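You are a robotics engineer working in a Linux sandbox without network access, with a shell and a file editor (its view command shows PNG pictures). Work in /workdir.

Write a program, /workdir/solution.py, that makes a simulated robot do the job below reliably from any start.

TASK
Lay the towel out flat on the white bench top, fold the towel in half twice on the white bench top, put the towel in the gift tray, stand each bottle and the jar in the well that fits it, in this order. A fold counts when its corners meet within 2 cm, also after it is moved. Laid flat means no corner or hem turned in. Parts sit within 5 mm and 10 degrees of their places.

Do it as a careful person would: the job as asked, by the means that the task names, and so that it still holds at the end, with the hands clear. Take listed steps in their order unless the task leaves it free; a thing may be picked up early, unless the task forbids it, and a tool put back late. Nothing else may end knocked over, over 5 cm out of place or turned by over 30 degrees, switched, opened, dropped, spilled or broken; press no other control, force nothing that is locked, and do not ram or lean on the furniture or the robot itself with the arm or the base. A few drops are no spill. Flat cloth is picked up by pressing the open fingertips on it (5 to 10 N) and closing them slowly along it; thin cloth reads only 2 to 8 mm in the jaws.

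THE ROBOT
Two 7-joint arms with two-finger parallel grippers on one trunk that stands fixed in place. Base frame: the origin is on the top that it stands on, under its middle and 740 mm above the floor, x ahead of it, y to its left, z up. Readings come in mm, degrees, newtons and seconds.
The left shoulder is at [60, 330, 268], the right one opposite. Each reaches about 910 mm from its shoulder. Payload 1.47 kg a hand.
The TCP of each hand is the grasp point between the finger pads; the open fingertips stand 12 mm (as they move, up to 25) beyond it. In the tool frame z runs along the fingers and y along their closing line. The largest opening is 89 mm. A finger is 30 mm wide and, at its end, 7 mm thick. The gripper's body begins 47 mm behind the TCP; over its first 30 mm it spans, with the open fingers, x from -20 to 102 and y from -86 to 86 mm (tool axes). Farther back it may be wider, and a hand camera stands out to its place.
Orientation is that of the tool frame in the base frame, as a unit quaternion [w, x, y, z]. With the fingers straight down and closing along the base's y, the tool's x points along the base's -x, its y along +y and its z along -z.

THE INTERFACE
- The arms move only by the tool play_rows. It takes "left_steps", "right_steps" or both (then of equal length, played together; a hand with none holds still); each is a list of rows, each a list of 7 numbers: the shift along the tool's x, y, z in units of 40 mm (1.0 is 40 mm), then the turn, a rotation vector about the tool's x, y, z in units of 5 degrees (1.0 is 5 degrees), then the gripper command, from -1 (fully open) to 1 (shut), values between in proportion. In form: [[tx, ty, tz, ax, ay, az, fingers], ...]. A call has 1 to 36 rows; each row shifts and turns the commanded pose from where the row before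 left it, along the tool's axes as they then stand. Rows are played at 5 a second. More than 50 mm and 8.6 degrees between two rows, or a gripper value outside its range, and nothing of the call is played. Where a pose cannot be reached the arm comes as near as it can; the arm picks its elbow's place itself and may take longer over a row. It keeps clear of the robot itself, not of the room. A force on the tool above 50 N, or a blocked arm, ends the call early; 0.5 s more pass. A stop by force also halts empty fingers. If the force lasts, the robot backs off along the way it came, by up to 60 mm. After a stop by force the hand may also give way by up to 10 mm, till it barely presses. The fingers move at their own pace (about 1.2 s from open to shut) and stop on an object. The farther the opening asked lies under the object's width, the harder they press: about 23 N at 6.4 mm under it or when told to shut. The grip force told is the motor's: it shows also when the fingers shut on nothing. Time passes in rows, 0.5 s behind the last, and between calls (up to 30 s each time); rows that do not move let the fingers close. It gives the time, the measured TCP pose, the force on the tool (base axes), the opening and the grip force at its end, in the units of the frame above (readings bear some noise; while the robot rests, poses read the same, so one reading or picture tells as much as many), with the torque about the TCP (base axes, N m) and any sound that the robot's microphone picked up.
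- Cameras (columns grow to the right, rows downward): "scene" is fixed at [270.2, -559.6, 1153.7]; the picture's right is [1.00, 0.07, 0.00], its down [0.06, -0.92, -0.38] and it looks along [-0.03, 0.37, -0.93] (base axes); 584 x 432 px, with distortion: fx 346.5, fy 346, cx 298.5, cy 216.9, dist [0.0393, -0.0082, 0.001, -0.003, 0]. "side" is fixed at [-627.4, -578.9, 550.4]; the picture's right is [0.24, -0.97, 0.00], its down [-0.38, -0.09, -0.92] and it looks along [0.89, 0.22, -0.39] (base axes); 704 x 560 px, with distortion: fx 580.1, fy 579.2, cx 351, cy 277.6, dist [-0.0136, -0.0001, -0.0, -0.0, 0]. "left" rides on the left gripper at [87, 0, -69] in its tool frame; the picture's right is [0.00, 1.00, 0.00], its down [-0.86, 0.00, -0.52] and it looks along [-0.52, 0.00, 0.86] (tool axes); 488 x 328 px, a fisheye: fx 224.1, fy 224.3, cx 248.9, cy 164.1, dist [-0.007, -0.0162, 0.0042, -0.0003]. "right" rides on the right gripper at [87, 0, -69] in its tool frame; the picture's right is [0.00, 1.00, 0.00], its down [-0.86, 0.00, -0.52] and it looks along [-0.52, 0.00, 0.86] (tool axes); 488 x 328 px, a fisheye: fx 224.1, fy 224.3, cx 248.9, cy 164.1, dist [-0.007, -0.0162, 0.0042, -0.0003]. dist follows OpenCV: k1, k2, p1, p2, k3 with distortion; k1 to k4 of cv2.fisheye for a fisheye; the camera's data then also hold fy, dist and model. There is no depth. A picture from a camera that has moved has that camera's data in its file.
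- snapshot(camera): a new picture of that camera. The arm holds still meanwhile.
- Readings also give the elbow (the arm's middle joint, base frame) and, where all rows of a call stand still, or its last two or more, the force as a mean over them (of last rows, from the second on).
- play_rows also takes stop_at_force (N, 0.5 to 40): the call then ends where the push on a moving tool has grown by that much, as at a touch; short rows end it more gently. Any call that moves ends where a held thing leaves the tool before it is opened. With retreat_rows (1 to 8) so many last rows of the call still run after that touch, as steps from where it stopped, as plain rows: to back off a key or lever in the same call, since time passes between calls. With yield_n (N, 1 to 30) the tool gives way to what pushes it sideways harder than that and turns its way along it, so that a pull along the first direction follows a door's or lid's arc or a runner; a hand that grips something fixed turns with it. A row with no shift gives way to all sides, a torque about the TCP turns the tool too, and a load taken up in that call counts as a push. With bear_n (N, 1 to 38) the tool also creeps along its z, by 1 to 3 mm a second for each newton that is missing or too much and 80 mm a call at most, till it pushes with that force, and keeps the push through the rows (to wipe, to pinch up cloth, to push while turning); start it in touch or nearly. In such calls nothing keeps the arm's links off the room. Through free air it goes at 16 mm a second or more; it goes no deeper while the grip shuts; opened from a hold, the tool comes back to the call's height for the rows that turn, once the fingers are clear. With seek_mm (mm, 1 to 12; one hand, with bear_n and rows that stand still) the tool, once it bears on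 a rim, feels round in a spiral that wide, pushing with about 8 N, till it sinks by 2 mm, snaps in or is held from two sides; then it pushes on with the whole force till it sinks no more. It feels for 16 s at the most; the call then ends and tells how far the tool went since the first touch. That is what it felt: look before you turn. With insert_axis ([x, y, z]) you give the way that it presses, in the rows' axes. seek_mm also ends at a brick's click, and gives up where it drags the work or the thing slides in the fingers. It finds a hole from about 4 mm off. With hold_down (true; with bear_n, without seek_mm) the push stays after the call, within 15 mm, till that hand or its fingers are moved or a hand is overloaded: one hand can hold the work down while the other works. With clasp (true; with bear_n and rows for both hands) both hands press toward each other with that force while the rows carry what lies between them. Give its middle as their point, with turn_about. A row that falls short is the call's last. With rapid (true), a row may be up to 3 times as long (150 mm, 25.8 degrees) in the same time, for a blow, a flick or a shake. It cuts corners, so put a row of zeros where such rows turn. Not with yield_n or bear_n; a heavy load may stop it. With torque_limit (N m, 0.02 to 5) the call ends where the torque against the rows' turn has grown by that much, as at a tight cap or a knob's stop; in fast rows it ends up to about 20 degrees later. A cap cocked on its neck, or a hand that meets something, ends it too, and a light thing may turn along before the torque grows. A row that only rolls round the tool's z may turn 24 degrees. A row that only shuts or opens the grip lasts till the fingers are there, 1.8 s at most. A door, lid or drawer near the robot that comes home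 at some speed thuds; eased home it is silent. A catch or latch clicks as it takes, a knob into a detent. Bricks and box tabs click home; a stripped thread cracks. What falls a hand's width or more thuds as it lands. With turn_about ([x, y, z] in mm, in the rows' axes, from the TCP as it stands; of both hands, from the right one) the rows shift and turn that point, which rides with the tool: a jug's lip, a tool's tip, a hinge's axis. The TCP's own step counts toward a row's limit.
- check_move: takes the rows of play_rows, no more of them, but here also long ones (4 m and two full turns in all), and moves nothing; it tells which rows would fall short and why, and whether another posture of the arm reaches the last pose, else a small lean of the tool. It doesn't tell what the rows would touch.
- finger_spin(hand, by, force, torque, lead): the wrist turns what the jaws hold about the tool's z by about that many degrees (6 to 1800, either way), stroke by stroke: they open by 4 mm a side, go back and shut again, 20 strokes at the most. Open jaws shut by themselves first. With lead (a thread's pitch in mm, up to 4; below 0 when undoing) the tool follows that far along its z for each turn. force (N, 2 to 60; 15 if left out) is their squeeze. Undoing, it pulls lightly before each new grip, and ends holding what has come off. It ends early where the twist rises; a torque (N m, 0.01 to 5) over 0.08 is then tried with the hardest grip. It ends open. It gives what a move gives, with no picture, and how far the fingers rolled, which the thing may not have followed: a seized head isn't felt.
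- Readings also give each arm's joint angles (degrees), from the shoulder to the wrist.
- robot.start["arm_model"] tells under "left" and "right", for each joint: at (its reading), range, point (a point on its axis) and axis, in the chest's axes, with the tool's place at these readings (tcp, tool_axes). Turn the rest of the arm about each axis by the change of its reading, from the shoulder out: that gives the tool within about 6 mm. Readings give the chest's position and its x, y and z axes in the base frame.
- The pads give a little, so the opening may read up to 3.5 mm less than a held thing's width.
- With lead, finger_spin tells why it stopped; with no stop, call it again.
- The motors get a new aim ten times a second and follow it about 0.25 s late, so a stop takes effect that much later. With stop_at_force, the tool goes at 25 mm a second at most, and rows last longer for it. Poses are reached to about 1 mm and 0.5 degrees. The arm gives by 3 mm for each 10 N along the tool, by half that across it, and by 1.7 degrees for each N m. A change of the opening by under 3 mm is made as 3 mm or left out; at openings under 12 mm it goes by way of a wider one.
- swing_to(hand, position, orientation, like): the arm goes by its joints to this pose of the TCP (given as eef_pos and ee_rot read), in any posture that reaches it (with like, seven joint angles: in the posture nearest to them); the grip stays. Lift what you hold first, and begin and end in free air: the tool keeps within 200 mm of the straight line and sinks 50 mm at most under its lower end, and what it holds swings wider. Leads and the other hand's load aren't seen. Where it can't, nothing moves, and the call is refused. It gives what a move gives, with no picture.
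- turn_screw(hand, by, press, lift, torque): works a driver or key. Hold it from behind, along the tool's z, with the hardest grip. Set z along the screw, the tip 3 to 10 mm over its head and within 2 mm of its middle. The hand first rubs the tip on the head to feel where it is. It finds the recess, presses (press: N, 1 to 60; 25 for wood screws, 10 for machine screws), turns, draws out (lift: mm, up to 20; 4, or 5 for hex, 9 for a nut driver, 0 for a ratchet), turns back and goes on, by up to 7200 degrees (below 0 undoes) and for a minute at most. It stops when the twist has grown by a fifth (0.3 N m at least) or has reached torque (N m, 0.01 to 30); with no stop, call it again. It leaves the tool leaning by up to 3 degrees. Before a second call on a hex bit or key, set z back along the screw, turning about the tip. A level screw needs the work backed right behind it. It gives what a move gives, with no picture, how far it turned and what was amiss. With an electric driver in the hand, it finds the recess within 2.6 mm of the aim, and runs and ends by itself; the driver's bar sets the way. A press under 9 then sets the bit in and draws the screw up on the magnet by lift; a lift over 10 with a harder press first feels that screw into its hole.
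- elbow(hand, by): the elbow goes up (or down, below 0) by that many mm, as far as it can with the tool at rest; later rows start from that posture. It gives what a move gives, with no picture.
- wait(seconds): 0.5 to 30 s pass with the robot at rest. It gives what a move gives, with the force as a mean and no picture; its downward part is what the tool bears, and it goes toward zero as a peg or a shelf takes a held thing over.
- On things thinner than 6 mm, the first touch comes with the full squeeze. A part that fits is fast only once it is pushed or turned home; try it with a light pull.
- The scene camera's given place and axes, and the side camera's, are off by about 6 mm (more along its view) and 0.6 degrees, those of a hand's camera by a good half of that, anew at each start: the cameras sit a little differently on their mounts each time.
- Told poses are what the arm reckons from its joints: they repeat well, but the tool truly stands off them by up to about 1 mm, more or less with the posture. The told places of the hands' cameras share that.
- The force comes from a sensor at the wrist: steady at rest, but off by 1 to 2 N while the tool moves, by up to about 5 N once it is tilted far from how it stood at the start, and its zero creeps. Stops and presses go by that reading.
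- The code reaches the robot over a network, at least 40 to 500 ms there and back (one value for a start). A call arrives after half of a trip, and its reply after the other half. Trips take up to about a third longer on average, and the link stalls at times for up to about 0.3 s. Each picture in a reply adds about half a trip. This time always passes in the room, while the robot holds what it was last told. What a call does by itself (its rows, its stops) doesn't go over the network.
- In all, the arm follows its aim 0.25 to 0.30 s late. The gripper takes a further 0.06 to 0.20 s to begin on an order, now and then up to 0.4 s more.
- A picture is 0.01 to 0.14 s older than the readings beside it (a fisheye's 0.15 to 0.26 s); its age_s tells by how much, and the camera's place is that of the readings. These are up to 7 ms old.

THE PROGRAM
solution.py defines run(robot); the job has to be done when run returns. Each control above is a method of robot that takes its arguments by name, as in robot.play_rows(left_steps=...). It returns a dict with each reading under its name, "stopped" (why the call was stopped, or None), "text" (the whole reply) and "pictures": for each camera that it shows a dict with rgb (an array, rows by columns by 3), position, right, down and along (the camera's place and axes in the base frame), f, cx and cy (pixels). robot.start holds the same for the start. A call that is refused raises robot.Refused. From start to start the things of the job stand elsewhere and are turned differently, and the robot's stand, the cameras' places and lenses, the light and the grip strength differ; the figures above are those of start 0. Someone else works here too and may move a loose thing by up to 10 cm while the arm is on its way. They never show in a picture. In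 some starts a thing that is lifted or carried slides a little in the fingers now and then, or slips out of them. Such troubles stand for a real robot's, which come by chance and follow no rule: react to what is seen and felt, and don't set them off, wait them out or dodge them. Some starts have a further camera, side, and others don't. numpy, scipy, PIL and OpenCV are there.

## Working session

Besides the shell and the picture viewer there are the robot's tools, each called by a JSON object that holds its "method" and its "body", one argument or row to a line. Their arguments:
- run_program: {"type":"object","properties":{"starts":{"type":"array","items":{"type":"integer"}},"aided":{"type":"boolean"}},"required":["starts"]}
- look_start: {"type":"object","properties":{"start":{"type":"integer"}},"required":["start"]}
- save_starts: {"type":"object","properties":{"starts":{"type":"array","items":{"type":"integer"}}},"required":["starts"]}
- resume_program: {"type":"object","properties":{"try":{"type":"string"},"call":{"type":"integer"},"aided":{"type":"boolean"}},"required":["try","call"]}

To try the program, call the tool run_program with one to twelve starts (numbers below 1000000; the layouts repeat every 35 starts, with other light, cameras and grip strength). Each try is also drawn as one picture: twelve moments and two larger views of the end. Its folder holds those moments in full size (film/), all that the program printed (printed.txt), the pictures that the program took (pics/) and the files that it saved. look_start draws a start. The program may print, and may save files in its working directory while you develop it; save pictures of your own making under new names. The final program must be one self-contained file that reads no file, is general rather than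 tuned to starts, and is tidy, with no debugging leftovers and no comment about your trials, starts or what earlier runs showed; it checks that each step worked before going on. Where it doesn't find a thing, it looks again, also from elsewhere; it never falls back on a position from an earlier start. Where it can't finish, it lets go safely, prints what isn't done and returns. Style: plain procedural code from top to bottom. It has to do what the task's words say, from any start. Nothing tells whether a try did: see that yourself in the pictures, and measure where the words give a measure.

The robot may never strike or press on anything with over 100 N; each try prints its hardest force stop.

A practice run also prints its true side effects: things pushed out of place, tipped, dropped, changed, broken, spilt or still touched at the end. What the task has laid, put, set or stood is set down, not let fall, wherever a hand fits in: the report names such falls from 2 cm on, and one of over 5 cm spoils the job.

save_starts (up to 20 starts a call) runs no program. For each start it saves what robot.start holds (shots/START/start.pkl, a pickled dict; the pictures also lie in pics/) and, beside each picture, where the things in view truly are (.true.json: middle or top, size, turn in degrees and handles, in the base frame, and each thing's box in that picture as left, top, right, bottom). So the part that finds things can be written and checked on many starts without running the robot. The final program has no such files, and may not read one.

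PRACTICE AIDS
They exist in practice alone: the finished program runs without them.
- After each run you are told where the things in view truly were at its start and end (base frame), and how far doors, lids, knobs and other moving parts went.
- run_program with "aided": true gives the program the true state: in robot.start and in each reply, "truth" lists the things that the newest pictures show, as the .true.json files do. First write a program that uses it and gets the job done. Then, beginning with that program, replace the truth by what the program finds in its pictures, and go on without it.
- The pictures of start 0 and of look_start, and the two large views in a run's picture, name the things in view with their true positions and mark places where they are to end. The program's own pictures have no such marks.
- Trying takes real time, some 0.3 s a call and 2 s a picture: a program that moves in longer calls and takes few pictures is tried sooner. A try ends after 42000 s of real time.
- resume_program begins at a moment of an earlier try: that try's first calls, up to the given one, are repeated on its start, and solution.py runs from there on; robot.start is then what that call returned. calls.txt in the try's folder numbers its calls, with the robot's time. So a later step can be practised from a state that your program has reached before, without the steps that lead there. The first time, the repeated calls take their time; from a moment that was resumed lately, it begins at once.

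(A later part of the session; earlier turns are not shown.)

{"method": "run_program", "body": {
  "starts": [616,621,629,604,617,618,619,620,622,623,624,625]
}}

```text
start 616: the program ran to its end; ended at 1424 s after 585 calls; force stops 0; side effects: none; picture: runs/135_start616/film.png
truly, at the start (base frame, mm): towel middle [179.0, 54.0, 20.0], its own corners [[190.0, -4.0, 3.0], [268.0, 86.0, 4.0], [72.0, 144.0, 3.0], [147.0, -74.0, 6.0]], 31% lying open; white bench top top [220.0, -150.0, 0.0], turned -90.0 degrees; tray top [228.0, -500.0, 5.0], turned -90.0 degrees; round conditioner bottle middle [352.0, -741.0, 44.0], turned 94.0 degrees; small shampoo bottle middle [8.0, -563.0, 51.0], turned 13.0 degrees; small mask jar middle [274.0, -709.0, 23.0], turned -32.0 degrees
truly, at the end (base frame, mm): towel middle [227.0, -500.0, 16.0], its own corners [[333.0, -440.0, 16.0], [332.0, -434.0, 11.0], [325.0, -441.0, 31.0], [334.0, -438.0, 25.0]], 26% lying open; white bench top top [220.0, -150.0, 0.0], turned -90.0 degrees; tray top [228.0, -500.0, 5.0], turned -90.0 degrees; round conditioner bottle middle [402.0, -433.0, 49.0], turned 64.0 degrees; small shampoo bottle middle [400.0, -495.0, 56.0], turned 90.0 degrees; small mask jar middle [401.0, -565.0, 28.0], turned -62.0 degrees; gift tray middle [260.0, -500.0, 13.0], turned -90.0 degrees

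start 621: the program ran to its end; ended at 567 s after 275 calls; force stops 0; side effects: none; picture: runs/135_start621/film.png
truly, at the start (base frame, mm): towel middle [188.0, 87.0, 20.0], its own corners [[190.0, 25.0, 3.0], [286.0, 105.0, 3.0], [106.0, 186.0, 3.0], [159.0, -34.0, 14.0]], 31% lying open; white bench top top [220.0, -150.0, 0.0], turned -90.0 degrees; tray top [228.0, -500.0, 5.0], turned -90.0 degrees; round conditioner bottle middle [358.0, -655.0, 44.0], turned -118.0 degrees; small shampoo bottle middle [235.0, -716.0, 51.0], turned -132.0 degrees; small mask jar middle [66.0, -685.0, 23.0], turned -108.0 degrees
truly, at the end (base frame, mm): towel middle [225.0, -502.0, 17.0], its own corners [[324.0, -443.0, 28.0], [335.0, -439.0, 15.0], [323.0, -440.0, 15.0], [327.0, -435.0, 10.0]], 26% lying open; white bench top top [220.0, -150.0, 0.0], turned -90.0 degrees; tray top [228.0, -502.0, 5.0], turned -90.0 degrees; round conditioner bottle middle [401.0, -437.0, 49.0], turned -163.0 degrees; small shampoo bottle middle [399.0, -497.0, 56.0], turned -89.0 degrees; small mask jar middle [400.0, -567.0, 28.0], turned -108.0 degrees; gift tray middle [260.0, -502.0, 13.0], turned -90.0 degrees

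start 629: the program ran to its end; ended at 1078 s after 444 calls; force stops 0; side effects: none; picture: runs/135_start629/film.png
truly, at the start (base frame, mm): towel middle [137.0, 114.0, 20.0], its own corners [[198.0, 91.0, 3.0], [144.0, 203.0, 4.0], [-9.0, 67.0, 3.0], [240.0, 44.0, 23.0]], 27% lying open; white bench top top [262.0, -92.0, 0.0], turned -45.0 degrees; tray top [515.0, -334.0, 5.0], turned -45.0 degrees; round conditioner bottle middle [623.0, -504.0, 44.0], turned 139.0 degrees; small shampoo bottle middle [737.0, -365.0, 51.0], turned -10.0 degrees; small mask jar middle [381.0, -573.0, 23.0], turned -168.0 degrees; gift tray middle [537.0, -311.0, 13.0], turned -45.0 degrees
truly, at the end (base frame, mm): towel middle [516.0, -334.0, 18.0], its own corners [[541.0, -223.0, 28.0], [544.0, -218.0, 19.0], [543.0, -219.0, 14.0], [539.0, -215.0, 8.0]], 25% lying open; white bench top top [262.0, -92.0, 0.0], turned -45.0 degrees; tray top [515.0, -334.0, 5.0], turned -45.0 degrees; round conditioner bottle middle [590.0, -165.0, 49.0], turned 107.0 degrees; small shampoo bottle middle [634.0, -208.0, 56.0], turned -46.0 degrees; small mask jar middle [682.0, -258.0, 28.0], turned -154.0 degrees

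start 604: the program ran to its end; ended at 599 s after 255 calls; force stops 0; side effects: none; picture: runs/135_start604/film.png
truly, at the start (base frame, mm): towel middle [199.0, 30.0, 19.0], its own corners [[236.0, -47.0, 3.0], [250.0, 94.0, 3.0], [53.0, 80.0, 4.0], [234.0, -90.0, 17.0]], 29% lying open; white bench top top [332.0, -163.0, 0.0], turned -45.0 degrees; tray top [585.0, -404.0, 5.0], turned -45.0 degrees; round conditioner bottle middle [701.0, -589.0, 44.0], turned -147.0 degrees; small shampoo bottle middle [752.0, -510.0, 51.0], turned -60.0 degrees; small mask jar middle [515.0, -670.0, 23.0], turned 40.0 degrees
truly, at the end (base frame, mm): towel middle [588.0, -406.0, 16.0], its own corners [[607.0, -299.0, 28.0], [615.0, -286.0, 20.0], [616.0, -289.0, 15.0], [615.0, -284.0, 9.0]], 26% lying open; white bench top top [332.0, -163.0, 0.0], turned -45.0 degrees; tray top [588.0, -406.0, 5.0], turned -45.0 degrees; round conditioner bottle middle [662.0, -238.0, 49.0], turned 169.0 degrees; small shampoo bottle middle [704.0, -279.0, 56.0], turned -45.0 degrees; small mask jar middle [754.0, -329.0, 28.0], turned 176.0 degrees

start 617: the program ran to its end; ended at 364 s after 187 calls; force stops 0; side effects: none; picture: runs/135_start617/film.png
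truly, at the start (base frame, mm): towel middle [361.0, 425.0, 22.0], its own corners [[334.0, 350.0, 3.0], [443.0, 436.0, 3.0], [296.0, 558.0, 3.0], [290.0, 335.0, 27.0]], 29% lying open; white bench top top [320.0, 150.0, 0.0], turned -90.0 degrees; tray top [328.0, -200.0, 5.0], turned -90.0 degrees; round conditioner bottle middle [212.0, -394.0, 44.0], turned 12.0 degrees; small shampoo bottle middle [460.0, -436.0, 51.0], turned -86.0 degrees; small mask jar middle [288.0, -393.0, 23.0], turned 85.0 degrees; gift tray middle [360.0, -200.0, 13.0], turned -90.0 degrees
truly, at the end (base frame, mm): towel middle [327.0, -199.0, 16.0], its own corners [[416.0, -132.0, 26.0], [429.0, -131.0, 21.0], [427.0, -134.0, 15.0], [430.0, -130.0, 10.0]], 26% lying open; white bench top top [320.0, 150.0, 0.0], turned -90.0 degrees; tray top [328.0, -200.0, 5.0], turned -90.0 degrees; round conditioner bottle middle [500.0, -134.0, 49.0], turned -47.0 degrees; small shampoo bottle middle [500.0, -194.0, 56.0], turned -92.0 degrees; small mask jar middle [499.0, -263.0, 28.0], turned 10.0 degrees

start 618: the program ran to its end; ended at 486 s after 217 calls; force stops 0; side effects: none; picture: runs/135_start618/film.png
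truly, at the start (base frame, mm): towel middle [289.0, -48.0, 19.0], its own corners [[289.0, -122.0, 3.0], [379.0, -31.0, 3.0], [157.0, 77.0, 5.0], [266.0, -161.0, 21.0]], 34% lying open; white bench top top [320.0, -250.0, 0.0], turned -90.0 degrees; tray top [328.0, -600.0, 5.0], turned -90.0 degrees; round conditioner bottle middle [94.0, -728.0, 44.0], turned 70.0 degrees; small shampoo bottle middle [559.0, -755.0, 51.0], turned -16.0 degrees; small mask jar middle [105.0, -637.0, 23.0], turned 85.0 degrees
truly, at the end (base frame, mm): towel middle [330.0, -599.0, 16.0], its own corners [[436.0, -532.0, 14.0], [435.0, -528.0, 8.0], [420.0, -534.0, 26.0], [434.0, -532.0, 21.0]], 26% lying open; white bench top top [320.0, -250.0, 0.0], turned -90.0 degrees; tray top [328.0, -601.0, 5.0], turned -90.0 degrees; round conditioner bottle middle [501.0, -537.0, 49.0], turned 70.0 degrees; small shampoo bottle middle [501.0, -598.0, 56.0], turned -90.0 degrees; small mask jar middle [500.0, -667.0, 28.0], turned 54.0 degrees; gift tray middle [360.0, -601.0, 13.0], turned -90.0 degrees

start 619: the program ran to its end; ended at 585 s after 266 calls; force stops 0; side effects: none; picture: runs/135_start619/film.png
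truly, at the start (base frame, mm): towel middle [362.0, 338.0, 20.0], its own corners [[360.0, 276.0, 3.0], [450.0, 357.0, 3.0], [230.0, 455.0, 4.0], [360.0, 234.0, 28.0]], 31% lying open; white bench top top [320.0, 50.0, 0.0], turned -90.0 degrees; tray top [328.0, -300.0, 5.0], turned -90.0 degrees; round conditioner bottle middle [471.0, -473.0, 44.0], turned 115.0 degrees; small shampoo bottle middle [337.0, -534.0, 51.0], turned 95.0 degrees; small mask jar middle [149.0, -493.0, 23.0], turned -165.0 degrees
truly, at the end (base frame, mm): towel middle [329.0, -300.0, 17.0], its own corners [[424.0, -237.0, 32.0], [431.0, -235.0, 20.0], [430.0, -233.0, 15.0], [425.0, -225.0, 12.0]], 27% lying open; white bench top top [320.0, 50.0, 0.0], turned -90.0 degrees; tray top [328.0, -300.0, 5.0], turned -90.0 degrees; round conditioner bottle middle [500.0, -235.0, 49.0], turned 41.0 degrees; small shampoo bottle middle [499.0, -295.0, 56.0], turned 89.0 degrees; small mask jar middle [499.0, -365.0, 28.0], turned 164.0 degrees

start 620: the program ran to its end; ended at 1305 s after 520 calls; force stops 0; side effects: none; picture: runs/135_start620/film.png
truly, at the start (base frame, mm): towel middle [274.0, 456.0, 20.0], its own corners [[295.0, 395.0, 3.0], [364.0, 497.0, 3.0], [184.0, 542.0, 3.0], [302.0, 379.0, 49.0]], 31% lying open; white bench top top [320.0, 200.0, 0.0], turned -90.0 degrees; tray top [328.0, -150.0, 5.0], turned -90.0 degrees; round conditioner bottle middle [232.0, -297.0, 44.0], turned -92.0 degrees; small shampoo bottle middle [170.0, -321.0, 51.0], turned 59.0 degrees; small mask jar middle [367.0, -337.0, 23.0], turned 119.0 degrees; gift tray middle [360.0, -150.0, 13.0], turned -90.0 degrees
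truly, at the end (base frame, mm): towel middle [325.0, -151.0, 17.0], its own corners [[427.0, -77.0, 8.0], [425.0, -82.0, 14.0], [426.0, -91.0, 19.0], [415.0, -94.0, 27.0]], 26% lying open; white bench top top [320.0, 200.0, 0.0], turned -90.0 degrees; tray top [328.0, -152.0, 5.0], turned -90.0 degrees; round conditioner bottle middle [501.0, -85.0, 49.0], turned -18.0 degrees; small shampoo bottle middle [501.0, -145.0, 56.0], turned 90.0 degrees; small mask jar middle [501.0, -213.0, 28.0], turned 29.0 degrees

start 622: the program ran to its end; ended at 437 s after 211 calls; force stops 0; side effects: none; picture: runs/135_start622/film.png
truly, at the start (base frame, mm): towel middle [295.0, -22.0, 19.0], its own corners [[291.0, -91.0, 3.0], [386.0, -9.0, 3.0], [184.0, 122.0, 3.0], [232.0, -136.0, 14.0]], 36% lying open; white bench top top [320.0, -250.0, 0.0], turned -90.0 degrees; tray top [328.0, -600.0, 5.0], turned -90.0 degrees; round conditioner bottle middle [305.0, -801.0, 44.0], turned -13.0 degrees; small shampoo bottle middle [417.0, -817.0, 51.0], turned -90.0 degrees; small mask jar middle [84.0, -781.0, 23.0], turned -1.0 degrees
truly, at the end (base frame, mm): towel middle [328.0, -606.0, 17.0], its own corners [[428.0, -548.0, 34.0], [434.0, -536.0, 12.0], [421.0, -541.0, 14.0], [421.0, -534.0, 9.0]], 27% lying open; white bench top top [320.0, -250.0, 0.0], turned -90.0 degrees; tray top [328.0, -603.0, 5.0], turned -89.0 degrees; round conditioner bottle middle [501.0, -535.0, 49.0], turned -43.0 degrees; small shampoo bottle middle [501.0, -596.0, 56.0], turned -90.0 degrees; small mask jar middle [500.0, -665.0, 28.0], turned 0.0 degrees; gift tray middle [360.0, -603.0, 13.0], turned -89.0 degrees

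start 623: the program ran to its end; ended at 526 s after 267 calls; force stops 0; side effects: none; picture: runs/135_start623/film.png
truly, at the start (base frame, mm): towel middle [320.0, -81.0, 19.0], its own corners [[341.0, -143.0, 3.0], [403.0, -37.0, 3.0], [157.0, -15.0, 4.0], [335.0, -211.0, 9.0]], 34% lying open; white bench top top [320.0, -250.0, 0.0], turned -90.0 degrees; tray top [328.0, -600.0, 5.0], turned -90.0 degrees; round conditioner bottle middle [322.0, -775.0, 44.0], turned -122.0 degrees; small shampoo bottle middle [65.0, -732.0, 51.0], turned -86.0 degrees; small mask jar middle [143.0, -752.0, 23.0], turned 177.0 degrees; gift tray middle [360.0, -600.0, 13.0], turned -90.0 degrees
truly, at the end (base frame, mm): towel middle [329.0, -603.0, 17.0], its own corners [[421.0, -540.0, 30.0], [435.0, -536.0, 19.0], [430.0, -536.0, 14.0], [428.0, -533.0, 8.0]], 26% lying open; white bench top top [320.0, -250.0, 0.0], turned -90.0 degrees; tray top [328.0, -603.0, 5.0], turned -90.0 degrees; round conditioner bottle middle [500.0, -535.0, 49.0], turned 120.0 degrees; small shampoo bottle middle [500.0, -595.0, 56.0], turned -90.0 degrees; small mask jar middle [501.0, -666.0, 28.0], turned 147.0 degrees; gift tray middle [360.0, -603.0, 13.0], turned -90.0 degrees

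start 624: the program ran to its end; ended at 511 s after 266 calls; force stops 0; side effects: none; picture: runs/135_start624/film.png
truly, at the start (base frame, mm): towel middle [375.0, 219.0, 21.0], its own corners [[397.0, 158.0, 3.0], [449.0, 272.0, 3.0], [253.0, 290.0, 3.0], [409.0, 106.0, 23.0]], 28% lying open; white bench top top [320.0, -50.0, 0.0], turned -90.0 degrees; tray top [328.0, -400.0, 5.0], turned -90.0 degrees; round conditioner bottle middle [296.0, -552.0, 44.0], turned 23.0 degrees; small shampoo bottle middle [95.0, -541.0, 51.0], turned 91.0 degrees; small mask jar middle [188.0, -565.0, 23.0], turned -7.0 degrees
truly, at the end (base frame, mm): towel middle [329.0, -400.0, 17.0], its own corners [[432.0, -336.0, 19.0], [419.0, -339.0, 26.0], [426.0, -328.0, 8.0], [430.0, -334.0, 13.0]], 26% lying open; white bench top top [320.0, -50.0, 0.0], turned -90.0 degrees; tray top [328.0, -400.0, 5.0], turned -90.0 degrees; round conditioner bottle middle [501.0, -334.0, 49.0], turned -25.0 degrees; small shampoo bottle middle [500.0, -393.0, 56.0], turned 90.0 degrees; small mask jar middle [500.0, -464.0, 28.0], turned -38.0 degrees; gift tray middle [360.0, -400.0, 13.0], turned -90.0 degrees

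start 625: the program ran to its end; ended at 1293 s after 548 calls; force stops 0; side effects: none; picture: runs/135_start625/film.png
truly, at the start (base frame, mm): towel middle [342.0, 324.0, 20.0], its own corners [[326.0, 255.0, 3.0], [431.0, 329.0, 3.0], [225.0, 442.0, 5.0], [328.0, 214.0, 25.0]], 31% lying open; white bench top top [320.0, 50.0, 0.0], turned -90.0 degrees; tray top [328.0, -300.0, 5.0], turned -90.0 degrees; round conditioner bottle middle [371.0, -496.0, 44.0], turned -96.0 degrees; small shampoo bottle middle [253.0, -473.0, 51.0], turned 161.0 degrees; small mask jar middle [131.0, -464.0, 23.0], turned -71.0 degrees
truly, at the end (base frame, mm): towel middle [326.0, -305.0, 17.0], its own corners [[429.0, -242.0, 20.0], [416.0, -244.0, 25.0], [428.0, -232.0, 8.0], [429.0, -239.0, 14.0]], 26% lying open; white bench top top [320.0, 50.0, 0.0], turned -90.0 degrees; tray top [329.0, -305.0, 5.0], turned -89.0 degrees; round conditioner bottle middle [501.0, -237.0, 49.0], turned -155.0 degrees; small shampoo bottle middle [500.0, -297.0, 56.0], turned 90.0 degrees; small mask jar middle [500.0, -366.0, 28.0], turned -116.0 degrees
```

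```bash
cd /workdir; cat tools/leadstat.py; cat runs/135_*/printed.txt | cut -c1-200
```

```text
import glob,re,ast,sys,numpy as np
from scipy.spatial.distance import pdist
np.set_printoptions(suppress=True,precision=1,linewidth=200)
B=[];T=[]
for pat in sys.argv[1:]:
  for d in sorted(glob.glob('runs/%s_*'%pat)):
    ids=None; stage=None
    for l in open(d+'/log.txt'):
        l=l.replace('np.float64','')
        if ' aim ' in l:
            c=np.array(ast.literal_eval(l[l.index('[['):].strip())); o=np.argsort(c[:,2]); L1,L2=o[:2]; part={0:3,3:0,1:2,2:1}; ids=[L1,L2,part[L2],part[L1]]
        if 'FOLD2' in l and ids: cur=np.array(ast.literal_eval(l[l.index('[['):l.rindex(']]')+2]))[ids]; stage='b'; b=np.column_stack([cur[:,1],-cur[:,0],cur[:,2]]); b=b-b[0]
        if 'CARRY' in l: stage='t'
        if ' slide' in l and stage=='t': cur=np.array(ast.literal_eval(l[l.index('[['):l.rindex(']]')+2]))[ids]; t=cur-cur[0]
        if 'stagger' in l:
            s=l.split()[4]; x=b if stage=='b' else t; (B if stage=='b' else T).append(x)
            print(d[5:],stage,s,x[1:].tolist(),'h %.0f'%pdist(x[:,:2]).max(),'3d %.0f'%pdist(x).max())
for n,X in(('bench',B),('tray',T)):
    X=np.array(X,float); print(n,len(X),'\n',X.mean(0)[1:].tolist() and X.mean(0)[1:],'\n',X.std(0)[1:])
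    for dx in(-4,-2,0,2,4,6):
        print(dx,[('%.1f/%d'%(np.mean(h),sum(h>17))) for dy in(-4,-2,0,2,4,6) for h in [np.array([pdist(x[:,:2]+np.array([[0,0],[0,0],[dx,dy],[dx,dy]])).max() for x in X])]])
```

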